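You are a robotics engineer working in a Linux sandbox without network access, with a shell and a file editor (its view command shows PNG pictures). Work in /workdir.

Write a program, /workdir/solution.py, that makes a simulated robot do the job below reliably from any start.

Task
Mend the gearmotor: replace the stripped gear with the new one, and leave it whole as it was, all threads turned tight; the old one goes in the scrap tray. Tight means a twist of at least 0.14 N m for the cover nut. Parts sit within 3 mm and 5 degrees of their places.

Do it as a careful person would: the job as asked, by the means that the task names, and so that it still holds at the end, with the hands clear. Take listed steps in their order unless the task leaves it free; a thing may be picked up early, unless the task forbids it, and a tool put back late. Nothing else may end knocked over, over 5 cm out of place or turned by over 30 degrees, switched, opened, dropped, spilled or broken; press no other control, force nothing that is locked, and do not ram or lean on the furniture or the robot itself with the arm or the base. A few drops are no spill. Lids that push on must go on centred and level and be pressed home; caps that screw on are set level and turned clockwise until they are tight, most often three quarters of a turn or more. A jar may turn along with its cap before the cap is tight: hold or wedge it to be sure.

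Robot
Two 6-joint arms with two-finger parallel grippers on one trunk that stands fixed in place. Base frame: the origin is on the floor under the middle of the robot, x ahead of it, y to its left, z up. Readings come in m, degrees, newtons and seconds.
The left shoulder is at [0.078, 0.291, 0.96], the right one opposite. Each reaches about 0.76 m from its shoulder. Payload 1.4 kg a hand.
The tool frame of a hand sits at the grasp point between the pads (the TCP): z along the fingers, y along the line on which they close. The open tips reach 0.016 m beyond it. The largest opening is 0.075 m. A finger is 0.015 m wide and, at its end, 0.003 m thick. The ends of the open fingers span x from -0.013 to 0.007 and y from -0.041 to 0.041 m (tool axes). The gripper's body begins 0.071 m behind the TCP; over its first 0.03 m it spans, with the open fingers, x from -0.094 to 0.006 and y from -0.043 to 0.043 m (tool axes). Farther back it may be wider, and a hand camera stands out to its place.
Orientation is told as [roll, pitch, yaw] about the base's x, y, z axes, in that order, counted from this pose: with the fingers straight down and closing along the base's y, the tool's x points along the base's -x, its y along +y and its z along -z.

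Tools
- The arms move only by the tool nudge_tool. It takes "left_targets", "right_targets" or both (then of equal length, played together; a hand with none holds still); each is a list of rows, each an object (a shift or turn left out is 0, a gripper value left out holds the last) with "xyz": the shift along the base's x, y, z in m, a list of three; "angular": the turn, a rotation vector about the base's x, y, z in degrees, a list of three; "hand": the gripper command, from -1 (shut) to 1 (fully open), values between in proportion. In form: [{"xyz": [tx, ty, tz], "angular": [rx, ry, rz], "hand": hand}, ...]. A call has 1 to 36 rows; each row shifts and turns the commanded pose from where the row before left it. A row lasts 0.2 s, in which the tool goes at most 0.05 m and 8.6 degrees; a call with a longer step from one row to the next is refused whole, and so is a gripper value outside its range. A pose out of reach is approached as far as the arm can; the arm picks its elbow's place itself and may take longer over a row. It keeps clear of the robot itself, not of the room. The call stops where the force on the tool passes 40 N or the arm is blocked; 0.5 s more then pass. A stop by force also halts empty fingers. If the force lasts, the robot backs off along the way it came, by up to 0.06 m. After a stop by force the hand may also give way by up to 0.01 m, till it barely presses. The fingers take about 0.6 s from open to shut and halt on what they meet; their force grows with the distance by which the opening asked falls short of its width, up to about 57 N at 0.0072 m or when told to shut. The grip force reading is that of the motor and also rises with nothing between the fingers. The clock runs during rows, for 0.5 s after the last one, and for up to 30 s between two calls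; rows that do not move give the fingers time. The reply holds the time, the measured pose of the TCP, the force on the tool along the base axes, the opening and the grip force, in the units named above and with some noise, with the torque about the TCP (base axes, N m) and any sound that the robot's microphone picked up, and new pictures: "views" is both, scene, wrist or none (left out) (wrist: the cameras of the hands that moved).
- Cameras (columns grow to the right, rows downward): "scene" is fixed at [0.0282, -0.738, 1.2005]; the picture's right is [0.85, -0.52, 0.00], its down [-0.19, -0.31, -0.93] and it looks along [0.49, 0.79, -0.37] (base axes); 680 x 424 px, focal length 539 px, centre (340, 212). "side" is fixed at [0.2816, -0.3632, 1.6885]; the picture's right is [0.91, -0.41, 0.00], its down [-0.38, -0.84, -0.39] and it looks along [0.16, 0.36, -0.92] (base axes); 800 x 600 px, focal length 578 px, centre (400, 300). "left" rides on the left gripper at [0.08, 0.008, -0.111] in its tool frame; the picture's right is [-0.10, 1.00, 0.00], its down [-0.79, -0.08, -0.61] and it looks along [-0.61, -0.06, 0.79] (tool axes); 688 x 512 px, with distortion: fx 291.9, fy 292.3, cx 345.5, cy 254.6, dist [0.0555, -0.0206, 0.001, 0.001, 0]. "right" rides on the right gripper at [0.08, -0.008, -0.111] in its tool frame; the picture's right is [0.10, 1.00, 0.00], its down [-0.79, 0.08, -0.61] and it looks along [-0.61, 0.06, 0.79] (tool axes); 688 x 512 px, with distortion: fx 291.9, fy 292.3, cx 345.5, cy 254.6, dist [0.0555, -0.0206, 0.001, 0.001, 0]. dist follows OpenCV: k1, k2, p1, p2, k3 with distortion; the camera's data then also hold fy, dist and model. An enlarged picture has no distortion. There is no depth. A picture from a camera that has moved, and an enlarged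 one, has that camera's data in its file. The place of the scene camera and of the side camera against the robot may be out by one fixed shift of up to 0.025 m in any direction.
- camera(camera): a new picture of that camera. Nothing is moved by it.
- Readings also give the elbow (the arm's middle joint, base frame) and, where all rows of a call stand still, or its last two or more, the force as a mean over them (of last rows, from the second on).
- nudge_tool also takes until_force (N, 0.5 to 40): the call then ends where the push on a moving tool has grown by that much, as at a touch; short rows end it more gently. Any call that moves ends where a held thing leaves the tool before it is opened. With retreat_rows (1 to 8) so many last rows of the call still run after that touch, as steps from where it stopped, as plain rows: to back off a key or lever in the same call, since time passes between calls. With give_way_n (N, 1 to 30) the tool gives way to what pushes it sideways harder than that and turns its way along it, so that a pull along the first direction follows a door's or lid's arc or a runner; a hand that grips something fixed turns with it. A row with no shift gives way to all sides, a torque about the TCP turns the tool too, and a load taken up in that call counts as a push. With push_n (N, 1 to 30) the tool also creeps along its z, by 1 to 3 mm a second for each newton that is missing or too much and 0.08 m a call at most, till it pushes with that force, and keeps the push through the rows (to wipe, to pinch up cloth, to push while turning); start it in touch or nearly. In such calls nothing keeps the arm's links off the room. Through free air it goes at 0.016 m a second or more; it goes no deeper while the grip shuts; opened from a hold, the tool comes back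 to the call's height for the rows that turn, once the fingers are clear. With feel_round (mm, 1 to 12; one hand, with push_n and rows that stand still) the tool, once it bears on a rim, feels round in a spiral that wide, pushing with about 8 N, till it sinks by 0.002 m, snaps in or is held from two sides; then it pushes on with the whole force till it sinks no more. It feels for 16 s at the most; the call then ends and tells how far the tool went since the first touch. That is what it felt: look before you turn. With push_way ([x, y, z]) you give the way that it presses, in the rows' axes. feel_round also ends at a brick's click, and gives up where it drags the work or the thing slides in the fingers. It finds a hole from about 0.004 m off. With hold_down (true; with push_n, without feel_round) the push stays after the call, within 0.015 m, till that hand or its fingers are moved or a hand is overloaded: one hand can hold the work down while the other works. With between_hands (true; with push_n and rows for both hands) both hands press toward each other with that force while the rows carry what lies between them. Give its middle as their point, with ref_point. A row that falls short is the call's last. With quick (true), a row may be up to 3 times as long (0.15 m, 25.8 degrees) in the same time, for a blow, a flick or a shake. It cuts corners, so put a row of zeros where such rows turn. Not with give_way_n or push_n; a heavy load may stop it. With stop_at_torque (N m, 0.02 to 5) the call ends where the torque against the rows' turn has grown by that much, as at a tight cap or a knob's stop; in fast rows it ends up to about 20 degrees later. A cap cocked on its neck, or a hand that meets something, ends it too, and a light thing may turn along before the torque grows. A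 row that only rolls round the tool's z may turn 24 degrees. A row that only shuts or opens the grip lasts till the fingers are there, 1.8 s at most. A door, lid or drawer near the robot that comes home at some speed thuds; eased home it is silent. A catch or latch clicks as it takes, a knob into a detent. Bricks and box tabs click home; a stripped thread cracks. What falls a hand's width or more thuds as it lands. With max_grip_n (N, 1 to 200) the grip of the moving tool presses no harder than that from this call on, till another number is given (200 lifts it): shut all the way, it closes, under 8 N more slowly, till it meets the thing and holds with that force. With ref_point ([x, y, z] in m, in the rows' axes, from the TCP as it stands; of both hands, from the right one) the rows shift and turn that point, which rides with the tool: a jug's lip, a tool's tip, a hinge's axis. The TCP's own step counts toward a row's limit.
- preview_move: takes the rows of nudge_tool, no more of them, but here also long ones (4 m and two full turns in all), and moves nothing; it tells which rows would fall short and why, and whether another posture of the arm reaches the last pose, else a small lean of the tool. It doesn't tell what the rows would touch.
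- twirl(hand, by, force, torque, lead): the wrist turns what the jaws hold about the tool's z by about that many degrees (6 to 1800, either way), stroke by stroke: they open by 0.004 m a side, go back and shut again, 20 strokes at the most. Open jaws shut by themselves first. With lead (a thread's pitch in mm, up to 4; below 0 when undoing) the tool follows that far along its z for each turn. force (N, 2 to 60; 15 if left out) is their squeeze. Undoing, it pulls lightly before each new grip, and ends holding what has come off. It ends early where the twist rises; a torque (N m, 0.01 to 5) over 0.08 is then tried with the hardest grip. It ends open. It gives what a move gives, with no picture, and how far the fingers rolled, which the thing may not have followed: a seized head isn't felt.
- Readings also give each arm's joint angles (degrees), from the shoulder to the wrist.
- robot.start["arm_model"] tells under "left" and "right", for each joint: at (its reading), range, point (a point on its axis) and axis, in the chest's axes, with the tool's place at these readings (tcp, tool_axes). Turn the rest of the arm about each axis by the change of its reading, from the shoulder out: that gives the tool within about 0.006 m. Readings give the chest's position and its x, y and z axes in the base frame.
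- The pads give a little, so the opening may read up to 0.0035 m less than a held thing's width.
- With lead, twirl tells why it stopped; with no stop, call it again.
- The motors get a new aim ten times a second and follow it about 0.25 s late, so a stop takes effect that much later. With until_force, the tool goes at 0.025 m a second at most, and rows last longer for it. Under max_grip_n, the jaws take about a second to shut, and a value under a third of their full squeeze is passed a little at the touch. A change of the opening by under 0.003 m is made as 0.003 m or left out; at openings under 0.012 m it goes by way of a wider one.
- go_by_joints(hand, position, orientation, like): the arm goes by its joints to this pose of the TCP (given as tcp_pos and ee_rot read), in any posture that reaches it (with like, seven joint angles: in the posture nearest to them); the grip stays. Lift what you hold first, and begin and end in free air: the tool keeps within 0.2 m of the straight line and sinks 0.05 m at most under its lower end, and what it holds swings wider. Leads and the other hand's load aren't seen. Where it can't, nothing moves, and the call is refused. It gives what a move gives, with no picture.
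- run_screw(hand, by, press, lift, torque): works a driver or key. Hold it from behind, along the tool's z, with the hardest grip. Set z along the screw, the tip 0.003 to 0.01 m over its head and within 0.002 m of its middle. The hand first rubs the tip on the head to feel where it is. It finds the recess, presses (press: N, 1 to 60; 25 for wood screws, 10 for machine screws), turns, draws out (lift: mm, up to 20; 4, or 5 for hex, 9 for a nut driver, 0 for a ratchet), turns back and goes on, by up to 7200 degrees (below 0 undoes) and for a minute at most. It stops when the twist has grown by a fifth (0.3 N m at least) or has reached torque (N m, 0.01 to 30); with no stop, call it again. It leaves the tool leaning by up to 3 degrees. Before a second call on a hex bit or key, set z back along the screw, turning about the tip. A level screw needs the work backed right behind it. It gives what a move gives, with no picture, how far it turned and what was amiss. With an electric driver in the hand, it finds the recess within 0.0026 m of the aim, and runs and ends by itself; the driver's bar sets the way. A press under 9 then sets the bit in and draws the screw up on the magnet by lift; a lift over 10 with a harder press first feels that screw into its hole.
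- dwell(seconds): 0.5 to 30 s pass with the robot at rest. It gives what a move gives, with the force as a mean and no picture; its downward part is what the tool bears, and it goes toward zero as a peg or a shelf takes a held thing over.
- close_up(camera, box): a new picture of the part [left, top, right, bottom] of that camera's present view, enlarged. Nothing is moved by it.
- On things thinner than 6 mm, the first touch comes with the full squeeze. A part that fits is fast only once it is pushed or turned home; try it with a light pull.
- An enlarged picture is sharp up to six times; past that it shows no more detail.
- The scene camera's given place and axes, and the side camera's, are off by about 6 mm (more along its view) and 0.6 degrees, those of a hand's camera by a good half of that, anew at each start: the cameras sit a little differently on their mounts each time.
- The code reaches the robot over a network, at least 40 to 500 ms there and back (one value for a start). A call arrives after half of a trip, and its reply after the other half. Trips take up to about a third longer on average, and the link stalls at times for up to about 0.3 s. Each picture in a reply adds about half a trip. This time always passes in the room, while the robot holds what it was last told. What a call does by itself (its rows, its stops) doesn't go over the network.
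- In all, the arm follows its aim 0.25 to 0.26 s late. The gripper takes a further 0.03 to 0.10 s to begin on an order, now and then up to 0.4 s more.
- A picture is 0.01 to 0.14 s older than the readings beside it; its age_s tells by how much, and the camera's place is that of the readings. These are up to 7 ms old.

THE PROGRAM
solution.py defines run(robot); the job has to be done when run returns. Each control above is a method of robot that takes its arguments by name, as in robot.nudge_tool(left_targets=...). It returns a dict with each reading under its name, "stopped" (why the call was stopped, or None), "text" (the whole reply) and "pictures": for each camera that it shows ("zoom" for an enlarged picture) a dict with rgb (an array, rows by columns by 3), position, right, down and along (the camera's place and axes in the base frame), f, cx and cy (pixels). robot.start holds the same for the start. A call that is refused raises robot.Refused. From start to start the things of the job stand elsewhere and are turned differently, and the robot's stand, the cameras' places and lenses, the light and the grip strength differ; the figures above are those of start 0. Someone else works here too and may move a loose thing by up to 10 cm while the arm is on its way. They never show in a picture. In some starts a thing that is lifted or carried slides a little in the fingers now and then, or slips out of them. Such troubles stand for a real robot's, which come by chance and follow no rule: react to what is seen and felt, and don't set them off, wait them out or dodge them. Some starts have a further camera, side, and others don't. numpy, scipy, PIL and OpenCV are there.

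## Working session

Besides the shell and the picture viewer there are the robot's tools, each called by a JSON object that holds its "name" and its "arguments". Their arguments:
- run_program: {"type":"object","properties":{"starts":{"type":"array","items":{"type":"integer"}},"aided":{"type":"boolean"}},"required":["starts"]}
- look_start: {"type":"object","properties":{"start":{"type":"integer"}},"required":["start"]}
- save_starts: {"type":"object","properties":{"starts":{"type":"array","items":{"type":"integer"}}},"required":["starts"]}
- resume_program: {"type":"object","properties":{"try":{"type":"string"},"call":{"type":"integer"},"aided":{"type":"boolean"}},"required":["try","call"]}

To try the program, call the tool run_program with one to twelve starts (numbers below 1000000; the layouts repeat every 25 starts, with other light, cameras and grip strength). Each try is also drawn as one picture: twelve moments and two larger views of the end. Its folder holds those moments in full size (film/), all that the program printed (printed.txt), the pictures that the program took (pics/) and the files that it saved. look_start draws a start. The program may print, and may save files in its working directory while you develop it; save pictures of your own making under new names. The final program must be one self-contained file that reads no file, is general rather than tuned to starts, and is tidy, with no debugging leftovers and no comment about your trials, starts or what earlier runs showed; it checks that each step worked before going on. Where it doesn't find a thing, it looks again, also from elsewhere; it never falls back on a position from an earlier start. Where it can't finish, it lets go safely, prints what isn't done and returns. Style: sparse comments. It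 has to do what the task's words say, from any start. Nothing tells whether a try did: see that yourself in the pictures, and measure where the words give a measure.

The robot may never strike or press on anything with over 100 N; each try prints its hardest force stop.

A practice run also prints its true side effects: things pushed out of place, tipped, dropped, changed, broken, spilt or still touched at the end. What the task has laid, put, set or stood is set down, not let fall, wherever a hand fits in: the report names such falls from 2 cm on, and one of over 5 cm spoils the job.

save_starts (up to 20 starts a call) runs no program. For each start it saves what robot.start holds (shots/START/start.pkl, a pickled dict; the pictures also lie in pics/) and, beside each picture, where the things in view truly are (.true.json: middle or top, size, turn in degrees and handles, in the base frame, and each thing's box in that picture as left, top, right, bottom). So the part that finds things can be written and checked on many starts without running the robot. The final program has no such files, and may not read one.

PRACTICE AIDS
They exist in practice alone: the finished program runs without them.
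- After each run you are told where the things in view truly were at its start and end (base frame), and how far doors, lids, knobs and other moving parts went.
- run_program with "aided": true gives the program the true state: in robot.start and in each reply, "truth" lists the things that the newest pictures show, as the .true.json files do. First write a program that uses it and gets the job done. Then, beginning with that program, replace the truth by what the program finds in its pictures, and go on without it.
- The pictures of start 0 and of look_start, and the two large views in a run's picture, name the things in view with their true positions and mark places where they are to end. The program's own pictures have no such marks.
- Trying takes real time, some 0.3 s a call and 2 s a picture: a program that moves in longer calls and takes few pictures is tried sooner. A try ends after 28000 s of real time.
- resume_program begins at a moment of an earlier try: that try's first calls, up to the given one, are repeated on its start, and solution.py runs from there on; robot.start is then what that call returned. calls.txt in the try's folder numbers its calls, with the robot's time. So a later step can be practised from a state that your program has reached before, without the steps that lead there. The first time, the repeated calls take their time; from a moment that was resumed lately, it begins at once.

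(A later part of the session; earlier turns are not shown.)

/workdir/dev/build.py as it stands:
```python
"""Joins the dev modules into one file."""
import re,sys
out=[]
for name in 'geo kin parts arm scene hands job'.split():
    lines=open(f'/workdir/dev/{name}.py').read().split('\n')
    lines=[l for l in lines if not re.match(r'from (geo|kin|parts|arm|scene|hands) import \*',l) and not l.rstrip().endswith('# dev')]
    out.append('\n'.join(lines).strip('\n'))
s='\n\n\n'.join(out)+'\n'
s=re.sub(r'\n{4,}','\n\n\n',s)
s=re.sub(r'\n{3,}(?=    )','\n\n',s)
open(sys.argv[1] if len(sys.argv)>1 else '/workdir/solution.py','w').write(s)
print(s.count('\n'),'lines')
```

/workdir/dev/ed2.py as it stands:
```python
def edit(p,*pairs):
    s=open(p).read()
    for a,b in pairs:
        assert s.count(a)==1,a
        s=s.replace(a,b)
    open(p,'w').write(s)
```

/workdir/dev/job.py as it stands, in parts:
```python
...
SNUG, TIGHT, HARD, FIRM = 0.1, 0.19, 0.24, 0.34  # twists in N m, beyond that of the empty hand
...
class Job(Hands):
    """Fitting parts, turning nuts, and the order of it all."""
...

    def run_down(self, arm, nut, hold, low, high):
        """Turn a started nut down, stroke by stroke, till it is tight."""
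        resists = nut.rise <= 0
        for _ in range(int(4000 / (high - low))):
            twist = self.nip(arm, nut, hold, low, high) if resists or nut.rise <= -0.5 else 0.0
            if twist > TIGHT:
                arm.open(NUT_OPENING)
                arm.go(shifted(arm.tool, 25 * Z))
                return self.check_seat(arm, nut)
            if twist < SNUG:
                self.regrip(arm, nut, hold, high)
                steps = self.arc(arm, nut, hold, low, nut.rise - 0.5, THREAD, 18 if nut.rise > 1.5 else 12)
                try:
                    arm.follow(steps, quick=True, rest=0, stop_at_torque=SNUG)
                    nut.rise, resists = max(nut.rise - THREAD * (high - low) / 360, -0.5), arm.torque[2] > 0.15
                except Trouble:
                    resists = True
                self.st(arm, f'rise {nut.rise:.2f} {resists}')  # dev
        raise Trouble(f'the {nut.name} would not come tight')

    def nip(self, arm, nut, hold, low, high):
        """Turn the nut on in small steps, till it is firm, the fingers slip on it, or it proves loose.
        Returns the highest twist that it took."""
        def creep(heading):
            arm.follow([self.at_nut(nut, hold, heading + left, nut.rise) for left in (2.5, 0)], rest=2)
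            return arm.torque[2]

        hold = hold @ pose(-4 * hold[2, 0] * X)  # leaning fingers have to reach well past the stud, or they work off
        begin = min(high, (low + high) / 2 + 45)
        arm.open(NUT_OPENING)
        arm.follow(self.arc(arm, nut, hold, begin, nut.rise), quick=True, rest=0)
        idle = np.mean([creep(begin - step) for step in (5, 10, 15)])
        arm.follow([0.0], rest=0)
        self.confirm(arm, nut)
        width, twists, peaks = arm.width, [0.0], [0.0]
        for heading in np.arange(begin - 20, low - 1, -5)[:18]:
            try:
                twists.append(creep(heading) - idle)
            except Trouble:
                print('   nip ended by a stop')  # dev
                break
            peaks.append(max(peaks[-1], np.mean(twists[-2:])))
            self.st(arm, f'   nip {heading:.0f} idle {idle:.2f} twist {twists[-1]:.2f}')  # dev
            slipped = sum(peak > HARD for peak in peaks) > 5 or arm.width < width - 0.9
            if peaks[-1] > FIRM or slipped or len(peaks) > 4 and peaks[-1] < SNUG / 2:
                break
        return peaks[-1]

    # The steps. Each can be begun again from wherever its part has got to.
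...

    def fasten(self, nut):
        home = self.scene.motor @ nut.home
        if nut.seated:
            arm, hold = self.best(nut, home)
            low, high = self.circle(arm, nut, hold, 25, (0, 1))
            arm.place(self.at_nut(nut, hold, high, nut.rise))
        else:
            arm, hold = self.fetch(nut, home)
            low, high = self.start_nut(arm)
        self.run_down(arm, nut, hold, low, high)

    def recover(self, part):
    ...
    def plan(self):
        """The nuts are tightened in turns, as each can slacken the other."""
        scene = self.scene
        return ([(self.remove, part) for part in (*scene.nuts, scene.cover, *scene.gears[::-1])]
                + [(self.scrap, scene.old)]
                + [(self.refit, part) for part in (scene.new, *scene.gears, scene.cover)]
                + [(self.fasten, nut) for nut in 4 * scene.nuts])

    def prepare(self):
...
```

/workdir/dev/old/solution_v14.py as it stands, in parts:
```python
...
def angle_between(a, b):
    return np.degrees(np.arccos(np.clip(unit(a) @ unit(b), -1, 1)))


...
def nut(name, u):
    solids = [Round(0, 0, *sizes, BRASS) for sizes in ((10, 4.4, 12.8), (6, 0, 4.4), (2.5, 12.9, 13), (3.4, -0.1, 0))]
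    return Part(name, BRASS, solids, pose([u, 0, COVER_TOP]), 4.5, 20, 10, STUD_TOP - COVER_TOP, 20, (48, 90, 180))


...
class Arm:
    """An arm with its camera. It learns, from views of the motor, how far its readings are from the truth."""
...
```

```bash
cd /workdir; cp dev/job.py dev/old/job_v14.py; cp dev/hands.py dev/old/hands_v14.py; python - <<'EOF'
import sys; sys.path.insert(0,'dev')
from ed2 import edit
edit('dev/job.py',
("""        resists = nut.rise <= 0
""","""        resists, nipped = nut.rise <= 0, 0
"""),
("""            if twist > TIGHT:
""","""            nipped += twist > TIGHT
            if twist > HARD or nipped > 2:  # a weak grip slips before the nut is hard
"""),
("""        Returns the highest twist that it took.\"\"\"""","""        Returns the highest twist of the last steps, as a firm nut may give again.\"\"\""""),
("""        width, twists, peaks = arm.width, [0.0], [0.0]
""","""        width, twists, means = arm.width, [0.0], [0.0]
"""),
("""            peaks.append(max(peaks[-1], np.mean(twists[-2:])))
""","""            means.append(np.mean(twists[-2:]))
"""),
("""            slipped = sum(peak > HARD for peak in peaks) > 5 or arm.width < width - 0.9
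            if peaks[-1] > FIRM or slipped or len(peaks) > 4 and peaks[-1] < SNUG / 2:
                break
        return peaks[-1]
""","""            slipped = min(means[-1], max(means[:-5], default=0)) > HARD or arm.width < width - 0.9
            if means[-1] > FIRM or slipped or len(means) > 4 and max(means) < SNUG / 2:
                break
        return max(means[-6:])
"""))
EOF
python dev/build.py dev/old/solution_v15.py; python dev/lint.py dev/old/solution_v15.py | grep -v "unused local"; diff dev/old/solution_v14.py dev/old/solution_v15.py
mkdir -p dev/snap/m15; cp dev/old/solution_v15.py dev/snap/m15/final15.py; sed 's/final14/final15/g' dev/snap/m14/measure14.py > dev/snap/m15/measure15.py
cat >> dev/snap/m15/measure15.py <<'EOF'
_nip,_follow=Job.nip,Arm.follow
log=[]
def follow(self,steps,rest=1,**o):
    try: return _follow(self,steps,rest,**o)
    finally:
        if rest==2 and len(steps)==2 and not isinstance(steps[1],tuple): log.append(self.torque[2])
def nip(self,arm,nut,hold,low,high):
    log.clear(); r=_nip(self,arm,nut,hold,low,high); idle=np.mean(log[:3])
    print('N',nut.name[0],arm.side[0]+f'{angle_between(hold[2,:3],-Z):.0f}',*[f'{100*(t-idle):.0f}' for t in log[3:]],f'={r:.2f}'+('w' if arm.width<18.1 else ''),flush=True)
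    return r
Job.nip,Arm.follow=nip,follow
_run=run
def run(robot):
    _run(robot); print('\n'*3+'.'*1500)
EOF
cat > solution.py <<'EOF'
import sys
sys.path.insert(0,'/workdir/dev/snap/m15')
from measure15 import run
EOF
python -c "import solution; print(solution.run)"
```

```text
1848 lines
undefined set()
unused globals {'run'}
unused methods set()
unread attrs set()
unknown attrs {'CELL', 'DOUBT'}
long lines []
dev []
1642c1642
<         resists = nut.rise <= 0
---
>         resists, nipped = nut.rise <= 0, 0
1645c1645,1646
<             if twist > TIGHT:
---
>             nipped += twist > TIGHT
>             if twist > HARD or nipped > 2:  # a weak grip slips before the nut is hard
1661c1662
<         Returns the highest twist that it took."""
---
>         Returns the highest twist of the last steps, as a firm nut may give again."""
1673c1674
<         width, twists, peaks = arm.width, [0.0], [0.0]
---
>         width, twists, means = arm.width, [0.0], [0.0]
1679,1681c1680,1682
<             peaks.append(max(peaks[-1], np.mean(twists[-2:])))
<             slipped = sum(peak > HARD for peak in peaks) > 5 or arm.width < width - 0.9
<             if peaks[-1] > FIRM or slipped or len(peaks) > 4 and peaks[-1] < SNUG / 2:
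---
>             means.append(np.mean(twists[-2:]))
>             slipped = min(means[-1], max(means[:-5], default=0)) > HARD or arm.width < width - 0.9
>             if means[-1] > FIRM or slipped or len(means) > 4 and max(means) < SNUG / 2:
1683c1684
<         return peaks[-1]
---
>         return max(means[-6:])
<function run at 0x7fc2f75d3880>
```

{"name": "run_program", "arguments": {"starts": [411,413,352,373,369,361,366,436,427,423,416,417], "aided": true}}

```text
start 411: the program ran to its end; ended at 1312 s after 824 calls; force stops 0; side effects: none; picture: runs/064_start411/film.png
truly, at the start (base frame, m): new gear middle [0.483, -0.089, 0.747], turned -26.0 degrees; black gear middle [0.51, 0.211, 0.807], turned -90.0 degrees; blue gear middle [0.51, 0.185, 0.814], turned -90.0 degrees; gold gear middle [0.51, 0.158, 0.821], turned -90.0 degrees; output gear middle [0.51, 0.129, 0.839], turned -90.0 degrees; gear cover plate middle [0.51, 0.18, 0.841], turned -90.0 degrees; cover nut middle [0.51, 0.278, 0.845], turned -90.0 degrees; cover nut middle [0.51, 0.082, 0.845], turned -90.0 degrees; stripped gear middle [0.51, 0.237, 0.8], turned -90.0 degrees; scrap tray top [0.51, -0.2, 0.744], turned -90.0 degrees; scrap tray middle [0.51, -0.2, 0.757], turned -90.0 degrees
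truly, at the end (base frame, m): new gear middle [0.51, 0.237, 0.8], turned -84.0 degrees; black gear middle [0.51, 0.211, 0.807], turned -89.0 degrees; blue gear middle [0.51, 0.185, 0.814], turned -77.0 degrees; gold gear middle [0.51, 0.157, 0.821], turned -25.0 degrees; output gear middle [0.51, 0.129, 0.839], turned -90.0 degrees; gear cover plate middle [0.51, 0.179, 0.841], turned -90.0 degrees; cover nut middle [0.51, 0.278, 0.845], turned -87.0 degrees; cover nut middle [0.51, 0.082, 0.845], turned -105.0 degrees; stripped gear middle [0.507, -0.201, 0.751], turned -26.0 degrees; scrap tray top [0.51, -0.2, 0.744], turned -90.0 degrees; scrap tray middle [0.51, -0.2, 0.757], turned -90.0 degrees
N f l10 21 24 27 32 36 =0.34
N s l20 14 13 14 16 16 23 31 38 =0.35
N f l10 22 16 17 28 35 38 =0.36
N s l20 8 17 30 30 29 24 16 12 20 35 =0.29
N f l10 25 16 8 15 32 37 =0.35
N s l20 12 6 25 30 38 31 =0.35
N f l10 30 23 15 16 18 32 37 =0.35
N s l20 20 16 17 24 37 35 =0.36
RES job over
RES first nut undo idle -0.01 start -102.0 -0.09@-100.0 -0.12@-96.0 -0.08@-92.0 -0.09@-87.0 end -87.0
RES second nut undo idle -0.00 start -118.0 -0.15@-117.0 -0.11@-117.0 -0.23@-116.0 -0.29@-116.0 -0.30@-111.0 -0.25@-105.0 end -105.0



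............................................................................................................................................................................................................................................................................................................................................................................................................................................................................................................................................................................................................................................................................................................................................................................................................................................................................................................................................................................................................................................................................................................................................................................................................................................................................................................................................................................................................................................................................................................................................................

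start 413: the program ran to its end; ended at 1662 s after 881 calls; force stops 0; side effects: none; picture: runs/064_start413/film.png
truly, at the start (base frame, m): new gear middle [0.368, -0.083, 0.751], turned -112.0 degrees; black gear middle [0.46, 0.161, 0.807], turned -90.0 degrees; blue gear middle [0.46, 0.135, 0.814], turned -90.0 degrees; gold gear middle [0.46, 0.108, 0.821], turned -90.0 degrees; output gear middle [0.46, 0.079, 0.839], turned -90.0 degrees; gear cover plate middle [0.46, 0.13, 0.841], turned -90.0 degrees; cover nut middle [0.46, 0.228, 0.845], turned -90.0 degrees; cover nut middle [0.46, 0.032, 0.845], turned -90.0 degrees; stripped gear middle [0.46, 0.187, 0.8], turned -90.0 degrees; scrap tray top [0.46, -0.25, 0.744], turned -90.0 degrees; scrap tray middle [0.46, -0.25, 0.757], turned -90.0 degrees
truly, at the end (base frame, m): new gear middle [0.46, 0.187, 0.8], turned -172.0 degrees; black gear middle [0.46, 0.161, 0.807], turned -23.0 degrees; blue gear middle [0.46, 0.135, 0.814], turned -93.0 degrees; gold gear middle [0.46, 0.107, 0.821], turned -95.0 degrees; output gear middle [0.46, 0.079, 0.839], turned -90.0 degrees; gear cover plate middle [0.46, 0.13, 0.841], turned -90.0 degrees; cover nut middle [0.46, 0.228, 0.845], turned -77.0 degrees; cover nut middle [0.46, 0.032, 0.845], turned -55.0 degrees; stripped gear middle [0.459, -0.255, 0.751], turned -21.0 degrees; scrap tray top [0.46, -0.25, 0.744], turned -90.0 degrees; scrap tray middle [0.46, -0.25, 0.757], turned -90.0 degrees
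N f l0 11 15 21 12 12 12 21 25 32 32 28 19 9 9 11 28 25 =0.27
N s l10 6 13 12 15 22 26 29 35 32 26 15 6 8 26 32 =0.29
N f l0 16 8 14 23 25 31 31 28 19 16 7 18 31 =0.29
N s l10 9 21 29 27 20 10 6 16 32 29 =0.30
N f l0 31 30 23 17 9 14 24 31 =0.27
N s l10 6 11 24 29 28 18 10 7 20 35 =0.29
N f l0 20 31 25 22 14 7 15 32 32 =0.32
N s l10 11 8 17 34 29 28 13 11 17 28 31 =0.29
RES job over
RES first nut undo idle -0.01 start -90.0 -0.28@-89.0 -0.25@-89.0 -0.18@-88.0 -0.11@-88.0 -0.09@-88.0 -0.14@-87.0 -0.25@-86.0 -0.25@-82.0 -0.23@-77.0 end -77.0
RES second nut undo idle 0.01 start -60.0 -0.13@-60.0 -0.10@-59.0 -0.15@-59.0 -0.27@-58.0 -0.31@-57.0 -0.27@-57.0 -0.21@-56.0 -0.13@-55.0 -0.11@-55.0 end -55.0



............................................................................................................................................................................................................................................................................................................................................................................................................................................................................................................................................................................................................................................................................................................................................................................................................................................................................................................................................................................................................................................................................................................................................................................................................................................................................................................................................................................................................................................................................................................................................................

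start 352: the program ran to its end; ended at 1639 s after 902 calls; force stops 0; side effects: none; picture: runs/064_start352/film.png
truly, at the start (base frame, m): new gear middle [0.344, -0.148, 0.75], turned -134.0 degrees; black gear middle [0.41, 0.161, 0.807], turned -90.0 degrees; blue gear middle [0.41, 0.135, 0.814], turned -90.0 degrees; gold gear middle [0.41, 0.108, 0.821], turned -90.0 degrees; output gear middle [0.41, 0.079, 0.839], turned -90.0 degrees; gear cover plate middle [0.41, 0.13, 0.841], turned -90.0 degrees; cover nut middle [0.41, 0.228, 0.845], turned -90.0 degrees; cover nut middle [0.41, 0.032, 0.845], turned -90.0 degrees; stripped gear middle [0.41, 0.187, 0.8], turned -90.0 degrees; scrap tray top [0.41, -0.25, 0.744], turned -90.0 degrees; scrap tray middle [0.41, -0.25, 0.757], turned -90.0 degrees; leaflet middle [0.7, 0.147, 0.873], turned -107.0 degrees
truly, at the end (base frame, m): new gear middle [0.41, 0.187, 0.8], turned -148.0 degrees; black gear middle [0.41, 0.161, 0.807], turned -83.0 degrees; blue gear middle [0.41, 0.135, 0.814], turned -156.0 degrees; gold gear middle [0.41, 0.108, 0.821], turned -83.0 degrees; output gear middle [0.41, 0.079, 0.839], turned -91.0 degrees; gear cover plate middle [0.409, 0.13, 0.841], turned -90.0 degrees; cover nut middle [0.41, 0.228, 0.845], turned -69.0 degrees; cover nut middle [0.41, 0.032, 0.845], turned -92.0 degrees; stripped gear middle [0.407, -0.25, 0.751], turned -25.0 degrees; scrap tray top [0.41, -0.25, 0.744], turned -90.0 degrees; scrap tray middle [0.41, -0.25, 0.757], turned -90.0 degrees
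Trouble: the black gear is not where it was.
N f l0 20 19 19 14 5 11 32 26 28 25 15 1 5 14 27 23 =0.25
N s l0 10 12 14 24 20 27 29 31 24 21 9 7 19 26 25 =0.26
N f l0 6 28 30 18 14 7 9 22 30 =0.26
N s l0 14 24 24 18 9 2 8 16 28 23 =0.26
N f l0 9 23 34 29 23 16 9 16 28 24 =0.26
N s l0 10 22 32 23 18 14 3 20 26 30 =0.28
N f l0 4 12 22 26 23 19 3 3 20 25 20 15 11 2 13 26 24 =0.25
N s l0 2 12 25 29 20 10 4 8 25 26 =0.26
RES job over
RES first nut undo idle -0.01 start -73.0 -0.18@-72.0 -0.05@-72.0 -0.08@-72.0 -0.19@-72.0 -0.30@-71.0 -0.25@-70.0 -0.18@-69.0 -0.12@-69.0 -0.03@-69.0 end -69.0
RES second nut undo idle -0.01 start -97.0 -0.18@-96.0 -0.11@-96.0 -0.05@-96.0 -0.10@-96.0 -0.22@-95.0 -0.30@-94.0 -0.18@-93.0 -0.13@-93.0 -0.09@-92.0 end -92.0



............................................................................................................................................................................................................................................................................................................................................................................................................................................................................................................................................................................................................................................................................................................................................................................................................................................................................................................................................................................................................................................................................................................................................................................................................................................................................................................................................................................................................................................................................................................................................................

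start 373: the program ran to its end; ended at 1460 s after 884 calls; force stops 0; side effects: none; picture: runs/064_start373/film.png
truly, at the start (base frame, m): new gear middle [0.45, -0.101, 0.752], turned 2.0 degrees; black gear middle [0.51, 0.061, 0.807], turned -90.0 degrees; blue gear middle [0.51, 0.035, 0.814], turned -90.0 degrees; gold gear middle [0.51, 0.008, 0.821], turned -90.0 degrees; output gear middle [0.51, -0.021, 0.839], turned -90.0 degrees; gear cover plate middle [0.51, 0.03, 0.841], turned -90.0 degrees; cover nut middle [0.51, 0.128, 0.845], turned -90.0 degrees; cover nut middle [0.51, -0.068, 0.845], turned -90.0 degrees; stripped gear middle [0.51, 0.087, 0.8], turned -90.0 degrees; scrap tray top [0.51, -0.35, 0.744], turned -90.0 degrees; scrap tray middle [0.51, -0.35, 0.757], turned -90.0 degrees
truly, at the end (base frame, m): new gear middle [0.51, 0.087, 0.8], turned 11.0 degrees; black gear middle [0.51, 0.061, 0.807], turned -83.0 degrees; blue gear middle [0.51, 0.035, 0.814], turned -47.0 degrees; gold gear middle [0.51, 0.008, 0.821], turned -96.0 degrees; output gear middle [0.51, -0.021, 0.839], turned -88.0 degrees; gear cover plate middle [0.51, 0.031, 0.841], turned -90.0 degrees; cover nut middle [0.51, 0.128, 0.845], turned -131.0 degrees; cover nut middle [0.51, -0.068, 0.845], turned 179.0 degrees; stripped gear middle [0.513, -0.356, 0.751], turned -106.0 degrees; scrap tray top [0.51, -0.35, 0.744], turned -90.0 degrees; scrap tray middle [0.51, -0.35, 0.757], turned -90.0 degrees
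Trouble: the new gear lies otherwise than it seemed.
Trouble: the new gear is not where it was.
Trouble: stopped in row 5 (right hand): the held thing left the tool; the commanded pose is now the measured one.
N f l10 21 27 30 24 19 21 49 =0.35
N s r30 13 15 22 26 31 32 29 19 17 13 34 33 =0.34
N f l10 21 26 31 34 37 =0.35
N s r30 28 24 24 14 16 20 21 28 =0.25
N f l10 30 26 19 20 35 41 =0.38
N s r30 18 14 22 16 17 20 19 28 18 24 24 28 35 29 27 31 =0.32
N f l10 20 21 20 18 19 21 27 23 26 28 28 26 33 =0.29
N s r30 14 6 25 29 41 =0.35
RES job over
RES first nut undo idle -0.02 start -138.0 -0.20@-137.0 -0.15@-137.0 -0.21@-136.0 -0.38@-136.0 -0.44@-134.0 -0.39@-133.0 -0.33@-132.0 -0.23@-132.0 -0.13@-131.0 end -131.0
RES second nut undo idle -0.01 start 174.0 -0.17@174.0 -0.12@175.0 -0.22@175.0 -0.32@176.0 -0.35@177.0 -0.27@178.0 -0.25@178.0 -0.18@179.0 -0.12@179.0 end 179.0



............................................................................................................................................................................................................................................................................................................................................................................................................................................................................................................................................................................................................................................................................................................................................................................................................................................................................................................................................................................................................................................................................................................................................................................................................................................................................................................................................................................................................................................................................................................................................................

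start 369: the program ran to its end; ended at 1398 s after 876 calls; force stops 0; side effects: none; picture: runs/064_start369/film.png
truly, at the start (base frame, m): new gear middle [0.436, 0.145, 0.747], turned -44.0 degrees; black gear middle [0.51, 0.161, 0.807], turned -90.0 degrees; blue gear middle [0.51, 0.135, 0.814], turned -90.0 degrees; gold gear middle [0.51, 0.108, 0.821], turned -90.0 degrees; output gear middle [0.51, 0.079, 0.839], turned -90.0 degrees; gear cover plate middle [0.51, 0.13, 0.841], turned -90.0 degrees; cover nut middle [0.51, 0.228, 0.845], turned -90.0 degrees; cover nut middle [0.51, 0.032, 0.845], turned -90.0 degrees; stripped gear middle [0.51, 0.187, 0.8], turned -90.0 degrees; scrap tray top [0.551, -0.093, 0.744], turned -51.0 degrees; scrap tray middle [0.551, -0.093, 0.757], turned -51.0 degrees
truly, at the end (base frame, m): new gear middle [0.51, 0.187, 0.8], turned -13.0 degrees; black gear middle [0.51, 0.161, 0.807], turned -24.0 degrees; blue gear middle [0.51, 0.135, 0.814], turned -150.0 degrees; gold gear middle [0.51, 0.108, 0.821], turned -83.0 degrees; output gear middle [0.51, 0.079, 0.839], turned -90.0 degrees; gear cover plate middle [0.51, 0.13, 0.841], turned -90.0 degrees; cover nut middle [0.51, 0.228, 0.845], turned 173.0 degrees; cover nut middle [0.51, 0.032, 0.845], turned -127.0 degrees; stripped gear middle [0.555, -0.093, 0.751], turned -42.0 degrees; scrap tray top [0.551, -0.093, 0.744], turned -51.0 degrees
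N f l10 13 12 23 28 32 35 28 16 13 13 28 35 =0.32
N s l30 9 12 9 3 17 19 22 22 26 33 27 23 16 5 6 22 32 =0.27
N f l10 29 28 16 9 16 28 35 =0.31
N s l30 13 11 5 14 30 29 20 9 4 15 27 40 =0.33
N f l10 29 19 15 18 29 20 10 13 30 35 30 =0.32
N s l30 27 12 7 13 29 32 26 19 6 8 25 27 =0.29
N f l10 11 7 21 32 29 25 15 6 16 26 33 =0.30
N s l30 27 21 13 -1 17 27 28 22 20 7 9 25 27 =0.26
RES job over
RES first nut undo idle -0.02 start 169.0 -0.08@169.0 -0.05@170.0 -0.18@170.0 -0.35@171.0 -0.31@172.0 -0.22@172.0 -0.11@173.0 -0.07@173.0 -0.08@173.0 end 173.0
RES second nut undo idle 0.00 start -131.0 -0.09@-131.0 -0.28@-131.0 -0.28@-130.0 -0.20@-129.0 -0.13@-129.0 -0.06@-128.0 -0.12@-128.0 -0.18@-128.0 -0.28@-127.0 end -127.0



............................................................................................................................................................................................................................................................................................................................................................................................................................................................................................................................................................................................................................................................................................................................................................................................................................................................................................................................................................................................................................................................................................................................................................................................................................................................................................................................................................................................................................................................................................................................................................

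start 361: the program ran to its end; ended at 1536 s after 863 calls; force stops 0; side effects: none; picture: runs/064_start361/film.png
truly, at the start (base frame, m): new gear middle [0.483, -0.089, 0.747], turned -26.0 degrees; black gear middle [0.51, 0.211, 0.807], turned -90.0 degrees; blue gear middle [0.51, 0.185, 0.814], turned -90.0 degrees; gold gear middle [0.51, 0.158, 0.821], turned -90.0 degrees; output gear middle [0.51, 0.129, 0.839], turned -90.0 degrees; gear cover plate middle [0.51, 0.18, 0.841], turned -90.0 degrees; cover nut middle [0.51, 0.278, 0.845], turned -90.0 degrees; cover nut middle [0.51, 0.082, 0.845], turned -90.0 degrees; stripped gear middle [0.51, 0.237, 0.8], turned -90.0 degrees; scrap tray top [0.51, -0.2, 0.744], turned -90.0 degrees; scrap tray middle [0.51, -0.2, 0.757], turned -90.0 degrees; leaflet middle [0.685, 0.168, 0.873], turned -97.0 degrees
truly, at the end (base frame, m): new gear middle [0.51, 0.237, 0.8], turned 19.0 degrees; black gear middle [0.51, 0.211, 0.807], turned -87.0 degrees; blue gear middle [0.51, 0.185, 0.814], turned -82.0 degrees; gold gear middle [0.51, 0.158, 0.821], turned -24.0 degrees; output gear middle [0.51, 0.129, 0.839], turned -90.0 degrees; gear cover plate middle [0.51, 0.179, 0.841], turned -90.0 degrees; cover nut middle [0.51, 0.278, 0.845], turned -85.0 degrees; cover nut middle [0.51, 0.082, 0.845], turned -79.0 degrees; stripped gear middle [0.509, -0.206, 0.751], turned -23.0 degrees; scrap tray top [0.51, -0.2, 0.744], turned -90.0 degrees; scrap tray middle [0.51, -0.2, 0.757], turned -90.0 degrees
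Trouble: the stripped gear is not where it was.
N f l10 15 12 16 23 30 35 39 =0.37
N s l20 10 14 17 10 21 27 25 11 19 21 15 28 20 =0.24
N f l10 22 31 28 27 30 27 18 10 15 31 38 =0.35
N s l20 22 13 17 28 33 31 24 20 13 18 38 =0.32
N f l10 20 10 18 27 28 33 26 15 15 17 31 =0.31
N s l20 17 17 21 31 19 27 25 13 18 25 44 =0.35
N f l10 30 26 12 16 30 40 =0.35
N s l20 22 16 14 27 38 32 =0.35
RES job over
RES first nut undo idle 0.00 start -100.0 -0.11@-100.0 -0.15@-100.0 -0.33@-99.0 -0.34@-96.0 -0.32@-91.0 -0.27@-86.0 end -85.0
RES second nut undo idle 0.01 start -85.0 -0.17@-84.0 -0.11@-84.0 -0.25@-84.0 -0.32@-83.0 -0.33@-82.0 -0.34@-81.0 -0.26@-80.0 -0.12@-79.0 -0.11@-79.0 end -79.0



............................................................................................................................................................................................................................................................................................................................................................................................................................................................................................................................................................................................................................................................................................................................................................................................................................................................................................................................................................................................................................................................................................................................................................................................................................................................................................................................................................................................................................................................................................................................................................

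start 366: the program ran to its end; ended at 1528 s after 941 calls; force stops 0; side effects: none; picture: runs/064_start366/film.png
truly, at the start (base frame, m): new gear middle [0.472, -0.338, 0.751], turned 100.0 degrees; black gear middle [0.51, -0.211, 0.807], turned -135.0 degrees; blue gear middle [0.491, -0.23, 0.814], turned -135.0 degrees; gold gear middle [0.472, -0.249, 0.821], turned -135.0 degrees; output gear middle [0.452, -0.269, 0.839], turned -135.0 degrees; gear cover plate middle [0.488, -0.233, 0.841], turned -135.0 degrees; cover nut middle [0.557, -0.164, 0.845], turned -135.0 degrees; cover nut middle [0.419, -0.302, 0.845], turned -135.0 degrees; stripped gear middle [0.528, -0.193, 0.8], turned -135.0 degrees; scrap tray top [0.219, -0.502, 0.744], turned -135.0 degrees; scrap tray middle [0.219, -0.502, 0.757], turned -135.0 degrees
truly, at the end (base frame, m): new gear middle [0.528, -0.193, 0.8], turned -172.0 degrees; black gear middle [0.51, -0.211, 0.807], turned 157.0 degrees; blue gear middle [0.491, -0.23, 0.814], turned -136.0 degrees; gold gear middle [0.472, -0.249, 0.821], turned -141.0 degrees; output gear middle [0.452, -0.269, 0.839], turned -135.0 degrees; gear cover plate middle [0.488, -0.232, 0.841], turned -135.0 degrees; cover nut middle [0.557, -0.164, 0.845], turned 161.0 degrees; cover nut middle [0.419, -0.302, 0.845], turned -99.0 degrees; stripped gear middle [0.218, -0.498, 0.751], turned -80.0 degrees; scrap tray top [0.219, -0.502, 0.744], turned -135.0 degrees; scrap tray middle [0.219, -0.502, 0.757], turned -135.0 degrees; leaflet middle [0.65, -0.479, 0.873], turned -149.0 degrees
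w 5 (right hand): the held thing left the tool; the commanded pose is now the measured one.
Trouble: stopped in row 15 (right hand): the held thing left the tool; the commanded pose is now the measured one.
Trouble: stopped in row 5 (right hand): the held thing left the tool; the commanded pose is now the measured one.
N f r20 21 25 23 30 27 20 13 2 6 24 31 =0.27
N s r0 15 15 19 27 32 29 33 24 17 10 10 22 33 =0.28
N f r20 14 8 6 16 24 26 30 28 21 16 10 5 22 30 =0.26
N s r0 31 30 22 14 7 22 32 =0.30
N f r20 20 30 26 12 9 4 18 33 =0.28
N s r0 27 28 24 15 6 7 24 30 =0.27
N f r20 13 23 35 20 18 3 11 24 31 =0.28
N s r0 13 25 30 21 17 2 14 24 28 =0.26
RES job over
RES first nut undo idle 0.01 start 146.0 -0.27@146.0 -0.20@147.0 -0.17@147.0 -0.04@148.0 -0.11@148.0 -0.25@148.0 -0.27@151.0 -0.28@156.0 -0.17@161.0 end 161.0
RES second nut undo idle -0.02 start -110.0 -0.28@-110.0 -0.20@-109.0 -0.18@-108.0 -0.11@-108.0 -0.06@-108.0 -0.11@-107.0 -0.21@-107.0 -0.35@-104.0 -0.22@-99.0 end -99.0



.........................................................................................................................................................................................................................................................................................................................................................................................................................................................................................................................................................................................................................................................................................................................................................................................................................................................................................................................................................................................................................................................................................................................................................................................................................................................................................................................................................................................................................................................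...................................................................................................

start 436: the program ran to its end; ended at 1393 s after 896 calls; force stops 0; side effects: none; picture: runs/064_start436/film.png
truly, at the start (base frame, m): new gear middle [0.483, -0.089, 0.747], turned -26.0 degrees; black gear middle [0.51, 0.211, 0.807], turned -90.0 degrees; blue gear middle [0.51, 0.185, 0.814], turned -90.0 degrees; gold gear middle [0.51, 0.158, 0.821], turned -90.0 degrees; output gear middle [0.51, 0.129, 0.839], turned -90.0 degrees; gear cover plate middle [0.51, 0.18, 0.841], turned -90.0 degrees; cover nut middle [0.51, 0.278, 0.845], turned -90.0 degrees; cover nut middle [0.51, 0.082, 0.845], turned -90.0 degrees; stripped gear middle [0.51, 0.237, 0.8], turned -90.0 degrees; scrap tray top [0.51, -0.2, 0.744], turned -90.0 degrees; scrap tray middle [0.51, -0.2, 0.757], turned -90.0 degrees; leaflet middle [0.685, 0.168, 0.873], turned -97.0 degrees
truly, at the end (base frame, m): new gear middle [0.51, 0.237, 0.8], turned -56.0 degrees; black gear middle [0.51, 0.211, 0.807], turned -84.0 degrees; blue gear middle [0.51, 0.185, 0.814], turned -87.0 degrees; gold gear middle [0.51, 0.157, 0.821], turned -84.0 degrees; output gear middle [0.51, 0.129, 0.839], turned -90.0 degrees; gear cover plate middle [0.51, 0.179, 0.841], turned -90.0 degrees; cover nut middle [0.51, 0.278, 0.845], turned -80.0 degrees; cover nut middle [0.51, 0.082, 0.845], turned -74.0 degrees; stripped gear middle [0.507, -0.207, 0.751], turned -23.0 degrees; scrap tray top [0.51, -0.2, 0.744], turned -90.0 degrees; scrap tray middle [0.51, -0.2, 0.757], turned -90.0 degrees
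Trouble: the new gear has shifted in the fingers.
N f l10 27 18 9 10 24 29 30 31 23 20 6 17 29 33 =0.31
N s l20 1 9 16 17 26 25 28 27 29 24 12 8 11 24 34 =0.29
N f l10 22 27 27 29 23 17 8 11 28 34 =0.31
N s l20 6 21 28 31 26 21 10 7 10 29 29 =0.29
N f l10 9 10 19 33 32 20 11 14 15 30 36 =0.33
N s l20 16 19 9 15 17 23 20 21 34 26 25 8 15 23 34 =0.30
N f l10 13 7 8 25 33 26 19 9 8 21 35 =0.29
N s l20 5 24 31 30 20 13 9 20 32 =0.30
RES job over
RES first nut undo idle -0.01 start -97.0 -0.07@-97.0 -0.09@-96.0 -0.16@-96.0 -0.31@-95.0 -0.44@-91.0 -0.26@-86.0 -0.24@-80.0 end -80.0
RES second nut undo idle -0.00 start -78.0 -0.24@-78.0 -0.21@-77.0 -0.08@-77.0 -0.11@-77.0 -0.21@-77.0 -0.30@-76.0 -0.32@-75.0 -0.22@-74.0 -0.15@-74.0 end -74.0



............................................................................................................................................................................................................................................................................................................................................................................................................................................................................................................................................................................................................................................................................................................................................................................................................................................................................................................................................................................................................................................................................................................................................................................................................................................................................................................................................................................................................................................................................................................................................................

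start 427: the program ran to its end; ended at 1459 s after 849 calls; force stops 0; side effects: none; picture: runs/064_start427/film.png
truly, at the start (base frame, m): new gear middle [0.344, -0.148, 0.75], turned -134.0 degrees; black gear middle [0.41, 0.161, 0.807], turned -90.0 degrees; blue gear middle [0.41, 0.135, 0.814], turned -90.0 degrees; gold gear middle [0.41, 0.108, 0.821], turned -90.0 degrees; output gear middle [0.41, 0.079, 0.839], turned -90.0 degrees; gear cover plate middle [0.41, 0.13, 0.841], turned -90.0 degrees; cover nut middle [0.41, 0.228, 0.845], turned -90.0 degrees; cover nut middle [0.41, 0.032, 0.845], turned -90.0 degrees; stripped gear middle [0.41, 0.187, 0.8], turned -90.0 degrees; scrap tray top [0.41, -0.25, 0.744], turned -90.0 degrees; scrap tray middle [0.41, -0.25, 0.757], turned -90.0 degrees; leaflet middle [0.7, 0.147, 0.873], turned -107.0 degrees
truly, at the end (base frame, m): new gear middle [0.41, 0.187, 0.8], turned -87.0 degrees; black gear middle [0.41, 0.161, 0.807], turned -85.0 degrees; blue gear middle [0.41, 0.135, 0.814], turned -95.0 degrees; gold gear middle [0.41, 0.107, 0.821], turned -87.0 degrees; output gear middle [0.41, 0.079, 0.839], turned -91.0 degrees; gear cover plate middle [0.41, 0.131, 0.841], turned -90.0 degrees; cover nut middle [0.41, 0.228, 0.845], turned -75.0 degrees; cover nut middle [0.41, 0.032, 0.845], turned -76.0 degrees; stripped gear middle [0.408, -0.256, 0.751], turned -26.0 degrees; scrap tray top [0.41, -0.25, 0.744], turned -90.0 degrees; scrap tray middle [0.41, -0.25, 0.757], turned -90.0 degrees
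Trouble: the new gear is not where it was.
N f l0 17 9 19 24 27 33 31 38 =0.34
N s l0 14 17 18 32 28 32 31 20 11 7 28 34 =0.32
N f l0 25 26 29 33 38 =0.35
N s l0 29 28 16 14 24 27 33 =0.30
N f l0 18 11 16 23 33 31 25 20 14 21 30 =0.32
N s l0 33 29 24 14 12 26 37 =0.31
N f l0 25 19 12 17 27 35 32 26 18 10 19 29 36 =0.32
N s l0 32 31 25 14 4 17 37 =0.32
RES job over
RES first nut undo idle 0.01 start -82.0 -0.16@-81.0 -0.28@-81.0 -0.36@-80.0 -0.36@-78.0 -0.26@-78.0 -0.22@-77.0 -0.16@-77.0 -0.18@-76.0 -0.20@-76.0 end -75.0
RES second nut undo idle -0.01 start -85.0 -0.25@-85.0 -0.24@-84.0 -0.30@-83.0 -0.29@-82.0 -0.19@-82.0 -0.12@-81.0 -0.13@-81.0 -0.29@-80.0 -0.30@-77.0 end -76.0



............................................................................................................................................................................................................................................................................................................................................................................................................................................................................................................................................................................................................................................................................................................................................................................................................................................................................................................................................................................................................................................................................................................................................................................................................................................................................................................................................................................................................................................................................................................................................................

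start 423: the program ran to its end; ended at 1567 s after 939 calls; force stops 0; side effects: none; picture: runs/064_start423/film.png
truly, at the start (base frame, m): new gear middle [0.45, -0.101, 0.752], turned 2.0 degrees; black gear middle [0.51, 0.061, 0.807], turned -90.0 degrees; blue gear middle [0.51, 0.035, 0.814], turned -90.0 degrees; gold gear middle [0.51, 0.008, 0.821], turned -90.0 degrees; output gear middle [0.51, -0.021, 0.839], turned -90.0 degrees; gear cover plate middle [0.51, 0.03, 0.841], turned -90.0 degrees; cover nut middle [0.51, 0.128, 0.845], turned -90.0 degrees; cover nut middle [0.51, -0.068, 0.845], turned -90.0 degrees; stripped gear middle [0.51, 0.087, 0.8], turned -90.0 degrees; scrap tray top [0.51, -0.35, 0.744], turned -90.0 degrees; scrap tray middle [0.51, -0.35, 0.757], turned -90.0 degrees
truly, at the end (base frame, m): new gear middle [0.51, 0.087, 0.8], turned -13.0 degrees; black gear middle [0.51, 0.061, 0.807], turned -84.0 degrees; blue gear middle [0.51, 0.035, 0.814], turned -51.0 degrees; gold gear middle [0.51, 0.007, 0.821], turned 144.0 degrees; output gear middle [0.51, -0.021, 0.839], turned -67.0 degrees; gear cover plate middle [0.51, 0.03, 0.841], turned -90.0 degrees; cover nut middle [0.51, 0.128, 0.845], turned -113.0 degrees; cover nut middle [0.51, -0.068, 0.845], turned -138.0 degrees; stripped gear middle [0.511, -0.354, 0.751], turned -109.0 degrees; scrap tray top [0.51, -0.35, 0.744], turned -90.0 degrees; scrap tray middle [0.51, -0.35, 0.757], turned -90.0 degrees
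Trouble: stopped in row 5 (right hand): the held thing left the tool; the commanded pose is now the measured one.
N f l10 10 13 20 23 28 32 30 20 13 11 21 32 =0.31
N s r30 5 3 0 9 =0.05
N s r30 13 17 19 8 7 17 20 28 28 26 18 14 4 10 23 23 19 11 =0.23
N s r30 5 6 21 29 20 20 14 8 18 23 21 22 7 2 9 20 30 =0.25
N f l10 18 7 6 23 22 30 31 37 =0.34
N s r30 14 8 10 23 30 30 22 11 6 17 30 28 =0.29
N f l10 22 32 33 21 13 8 12 29 33 =0.31
N s r30 19 15 6 22 28 38 24 15 9 11 26 33 =0.31
N f l10 13 23 40 31 =0.35
N s r30 21 21 0 9 13 22 12 20 20 21 22 15 25 22 27 21 9 3 =0.24
RES job over
RES first nut undo idle 0.00 start -128.0 -0.25@-127.0 -0.24@-126.0 -0.11@-126.0 -0.08@-126.0 -0.08@-122.0 -0.08@-117.0 -0.12@-113.0 end -113.0
RES second nut undo idle -0.00 start -142.0 -0.24@-141.0 -0.32@-141.0 -0.11@-140.0 -0.06@-140.0 -0.08@-140.0 -0.20@-140.0 -0.31@-139.0 -0.26@-138.0 -0.18@-138.0 end -138.0



........................................................................................................................................................................................................................................................................................................................................................................................................................................................................................................................................................................................................................................................................................................................................................................................................................................................................................................................................................................................................................................................................................................................................................................................................................................................................................................................................................................................................................................................................................................................................................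....

start 416: the program ran to its end; ended at 1510 s after 889 calls; force stops 0; side effects: none; picture: runs/064_start416/film.png
truly, at the start (base frame, m): new gear middle [0.472, -0.338, 0.751], turned 100.0 degrees; black gear middle [0.51, -0.211, 0.807], turned -135.0 degrees; blue gear middle [0.491, -0.23, 0.814], turned -135.0 degrees; gold gear middle [0.472, -0.249, 0.821], turned -135.0 degrees; output gear middle [0.452, -0.27, 0.839], turned -135.0 degrees; gear cover plate middle [0.488, -0.233, 0.841], turned -135.0 degrees; cover nut middle [0.557, -0.164, 0.845], turned -135.0 degrees; cover nut middle [0.419, -0.303, 0.845], turned -135.0 degrees; stripped gear middle [0.528, -0.193, 0.8], turned -135.0 degrees; scrap tray top [0.219, -0.502, 0.744], turned -135.0 degrees; scrap tray middle [0.219, -0.502, 0.757], turned -135.0 degrees; leaflet middle [0.649, -0.478, 0.873], turned -149.0 degrees
truly, at the end (base frame, m): new gear middle [0.528, -0.193, 0.8], turned 177.0 degrees; black gear middle [0.51, -0.211, 0.807], turned -137.0 degrees; blue gear middle [0.491, -0.23, 0.814], turned -137.0 degrees; gold gear middle [0.472, -0.249, 0.821], turned -140.0 degrees; output gear middle [0.452, -0.269, 0.839], turned -135.0 degrees; gear cover plate middle [0.488, -0.233, 0.841], turned -135.0 degrees; cover nut middle [0.557, -0.164, 0.845], turned -82.0 degrees; cover nut middle [0.419, -0.303, 0.845], turned -68.0 degrees; stripped gear middle [0.217, -0.5, 0.751], turned 85.0 degrees; scrap tray top [0.219, -0.502, 0.744], turned -135.0 degrees; scrap tray middle [0.219, -0.502, 0.757], turned -135.0 degrees; leaflet middle [0.649, -0.478, 0.873], turned -149.0 degrees
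N f r20 9 8 15 23 25 26 21 16 6 14 24 35 =0.29
N s r0 15 16 25 24 24 30 28 23 14 7 16 27 33 =0.30
N f r20 22 19 15 9 9 21 29 30 32 21 17 6 12 27 30 =0.28
N s r0 29 27 26 17 5 14 25 31 =0.28
N f r20 8 17 25 23 16 14 8 10 25 14 21 11 3 9 19 28 18 11 =0.24
N f r20 10 9 16 15 30 24 31 23 15 5 12 24 32 =0.28
N s r0 22 31 31 20 13 13 18 30 31 =0.30
N f r20 24 23 12 7 11 21 30 25 17 10 7 14 30 28 =0.29
N s r0 14 29 34 24 14 7 14 23 30 =0.29
RES job over
RES first nut undo idle -0.02 start -87.0 -0.19@-86.0 -0.30@-86.0 -0.23@-85.0 -0.22@-84.0 -0.11@-84.0 -0.02@-84.0 -0.10@-84.0 -0.24@-83.0 -0.26@-82.0 end -82.0
RES second nut undo idle -0.02 start -80.0 -0.27@-80.0 -0.21@-79.0 -0.17@-79.0 -0.03@-78.0 -0.08@-78.0 -0.15@-78.0 -0.28@-77.0 -0.30@-72.0 -0.19@-68.0 end -68.0



............................................................................................................................................................................................................................................................................................................................................................................................................................................................................................................................................................................................................................................................................................................................................................................................................................................................................................................................................................................................................................................................................................................................................................................................................................................................................................................................................................................................................................................................................................................................................................

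start 417: the program ran to its end; ended at 1403 s after 768 calls; force stops 0; side effects: none; picture: runs/064_start417/film.png
truly, at the start (base frame, m): new gear middle [0.452, -0.302, 0.747], turned 170.0 degrees; black gear middle [0.475, -0.176, 0.807], turned -135.0 degrees; blue gear middle [0.456, -0.194, 0.814], turned -135.0 degrees; gold gear middle [0.437, -0.214, 0.821], turned -135.0 degrees; output gear middle [0.416, -0.234, 0.839], turned -135.0 degrees; gear cover plate middle [0.453, -0.198, 0.841], turned -135.0 degrees; cover nut middle [0.522, -0.128, 0.845], turned -135.0 degrees; cover nut middle [0.383, -0.267, 0.845], turned -135.0 degrees; stripped gear middle [0.493, -0.158, 0.8], turned -135.0 degrees; scrap tray top [0.184, -0.467, 0.744], turned -135.0 degrees; scrap tray middle [0.184, -0.467, 0.757], turned -135.0 degrees; leaflet middle [0.544, -0.46, 0.873], turned -129.0 degrees
truly, at the end (base frame, m): new gear middle [0.493, -0.158, 0.8], turned -116.0 degrees; black gear middle [0.475, -0.176, 0.807], turned -129.0 degrees; blue gear middle [0.456, -0.194, 0.814], turned -137.0 degrees; gold gear middle [0.437, -0.214, 0.821], turned -141.0 degrees; output gear middle [0.416, -0.234, 0.839], turned -135.0 degrees; gear cover plate middle [0.452, -0.198, 0.841], turned -135.0 degrees; cover nut middle [0.522, -0.128, 0.845], turned -120.0 degrees; cover nut middle [0.383, -0.267, 0.845], turned -67.0 degrees; stripped gear middle [0.172, -0.491, 0.751], turned 164.0 degrees; scrap tray top [0.184, -0.467, 0.744], turned -135.0 degrees; scrap tray middle [0.184, -0.467, 0.757], turned -135.0 degrees; leaflet middle [0.544, -0.46, 0.873], turned -129.0 degrees
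N f r10 26 19 29 33 32 40 =0.36
N s r0 6 19 12 19 24 33 36 =0.34
N f r10 27 30 33 35 21 19 24 39 =0.34
N s r0 31 42 =0.36
N f r10 19 32 33 42 =0.38
N s r0 21 31 48 =0.39
N f r10 17 24 35 48 =0.41
N s r0 20 24 42 47 =0.45
RES job over
RES first nut undo idle -0.00 start -132.0 -0.23@-131.0 -0.28@-130.0 -0.27@-130.0 -0.18@-129.0 -0.29@-128.0 -0.34@-125.0 -0.33@-120.0 end -120.0
RES second nut undo idle 0.02 start -80.0 -0.36@-79.0 -0.30@-79.0 -0.19@-78.0 -0.19@-78.0 -0.32@-77.0 -0.33@-72.0 -0.27@-67.0 end -67.0



............................................................................................................................................................................................................................................................................................................................................................................................................................................................................................................................................................................................................................................................................................................................................................................................................................................................................................................................................................................................................................................................................................................................................................................................................................................................................................................................................................................................................................................................................................................................................................
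```

```bash
cd /workdir; cp dev/old/solution_v14.py solution.py; cp dev/job.py dev/old/job_v15.py; python - <<'EOF'
import sys; sys.path.insert(0,'dev')
from ed2 import edit
edit('dev/job.py',
("""    def run_down(self, arm, nut, hold, low, high):
""","""    def run_down(self, arm, nut, hold, low, high, firm):
"""),
("""self.nip(arm, nut, hold, low, high) if resists""","""self.nip(arm, nut, hold, low, high, firm) if resists"""),
("""    def nip(self, arm, nut, hold, low, high):
""","""    def nip(self, arm, nut, hold, low, high, firm):
"""),
("""            if means[-1] > FIRM or slipped""","""            if means[-1] > firm or slipped"""),
("""    def fasten(self, nut):
""","""    def fasten(self, nut, firm=FIRM):
"""),
("""        self.run_down(arm, nut, hold, low, high)
""","""        self.run_down(arm, nut, hold, low, high, firm)

    def recheck(self, nut):
        \"\"\"The last try of a nut is lighter, to stir the other one less.\"\"\"
        self.fasten(nut, HARD)
"""),
("""                + [(self.fasten, nut) for nut in 4 * scene.nuts])""",
"""                + [(self.fasten, nut) for nut in 4 * scene.nuts]
                + [(self.recheck, nut) for nut in scene.nuts])"""))
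EOF
python dev/build.py dev/old/solution_v16.py; python dev/lint.py dev/old/solution_v16.py | grep -v "unused local"; diff dev/old/solution_v15.py dev/old/solution_v16.py
cp dev/old/solution_v16.py solution.py; python -c "import solution; print(solution.run)"
ls runs | sed 's/.*start//' | sort -n | uniq | awk '$1>=420' | tr '\n' ' '
```

```text
1853 lines
undefined set()
unused globals {'run'}
unused methods set()
unread attrs set()
unknown attrs {'CELL', 'DOUBT'}
long lines []
dev []
1640c1640
<     def run_down(self, arm, nut, hold, low, high):
---
>     def run_down(self, arm, nut, hold, low, high, firm):
1644c1644
<             twist = self.nip(arm, nut, hold, low, high) if resists or nut.rise <= -0.5 else 0.0
---
>             twist = self.nip(arm, nut, hold, low, high, firm) if resists or nut.rise <= -0.5 else 0.0
1660c1660
<     def nip(self, arm, nut, hold, low, high):
---
>     def nip(self, arm, nut, hold, low, high, firm):
1682c1682
<             if means[-1] > FIRM or slipped or len(means) > 4 and max(means) < SNUG / 2:
---
>             if means[-1] > firm or slipped or len(means) > 4 and max(means) < SNUG / 2:
1772c1772
<     def fasten(self, nut):
---
>     def fasten(self, nut, firm=FIRM):
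1781c1781,1785
<         self.run_down(arm, nut, hold, low, high)
---
>         self.run_down(arm, nut, hold, low, high, firm)
> 
>     def recheck(self, nut):
>         """The last try of a nut is lighter, to stir the other one less."""
>         self.fasten(nut, HARD)
1815c1819,1820
<                 + [(self.fasten, nut) for nut in 4 * scene.nuts])
---
>                 + [(self.fasten, nut) for nut in 4 * scene.nuts]
>                 + [(self.recheck, nut) for nut in scene.nuts])
<function run at 0x7f218c741d00>
422 423 424 427 436 
```

```bash
cd /workdir && cmp solution.py dev/old/solution_v16.py && echo same && python -m py_compile solution.py && echo ok
```

```text
same
ok
```

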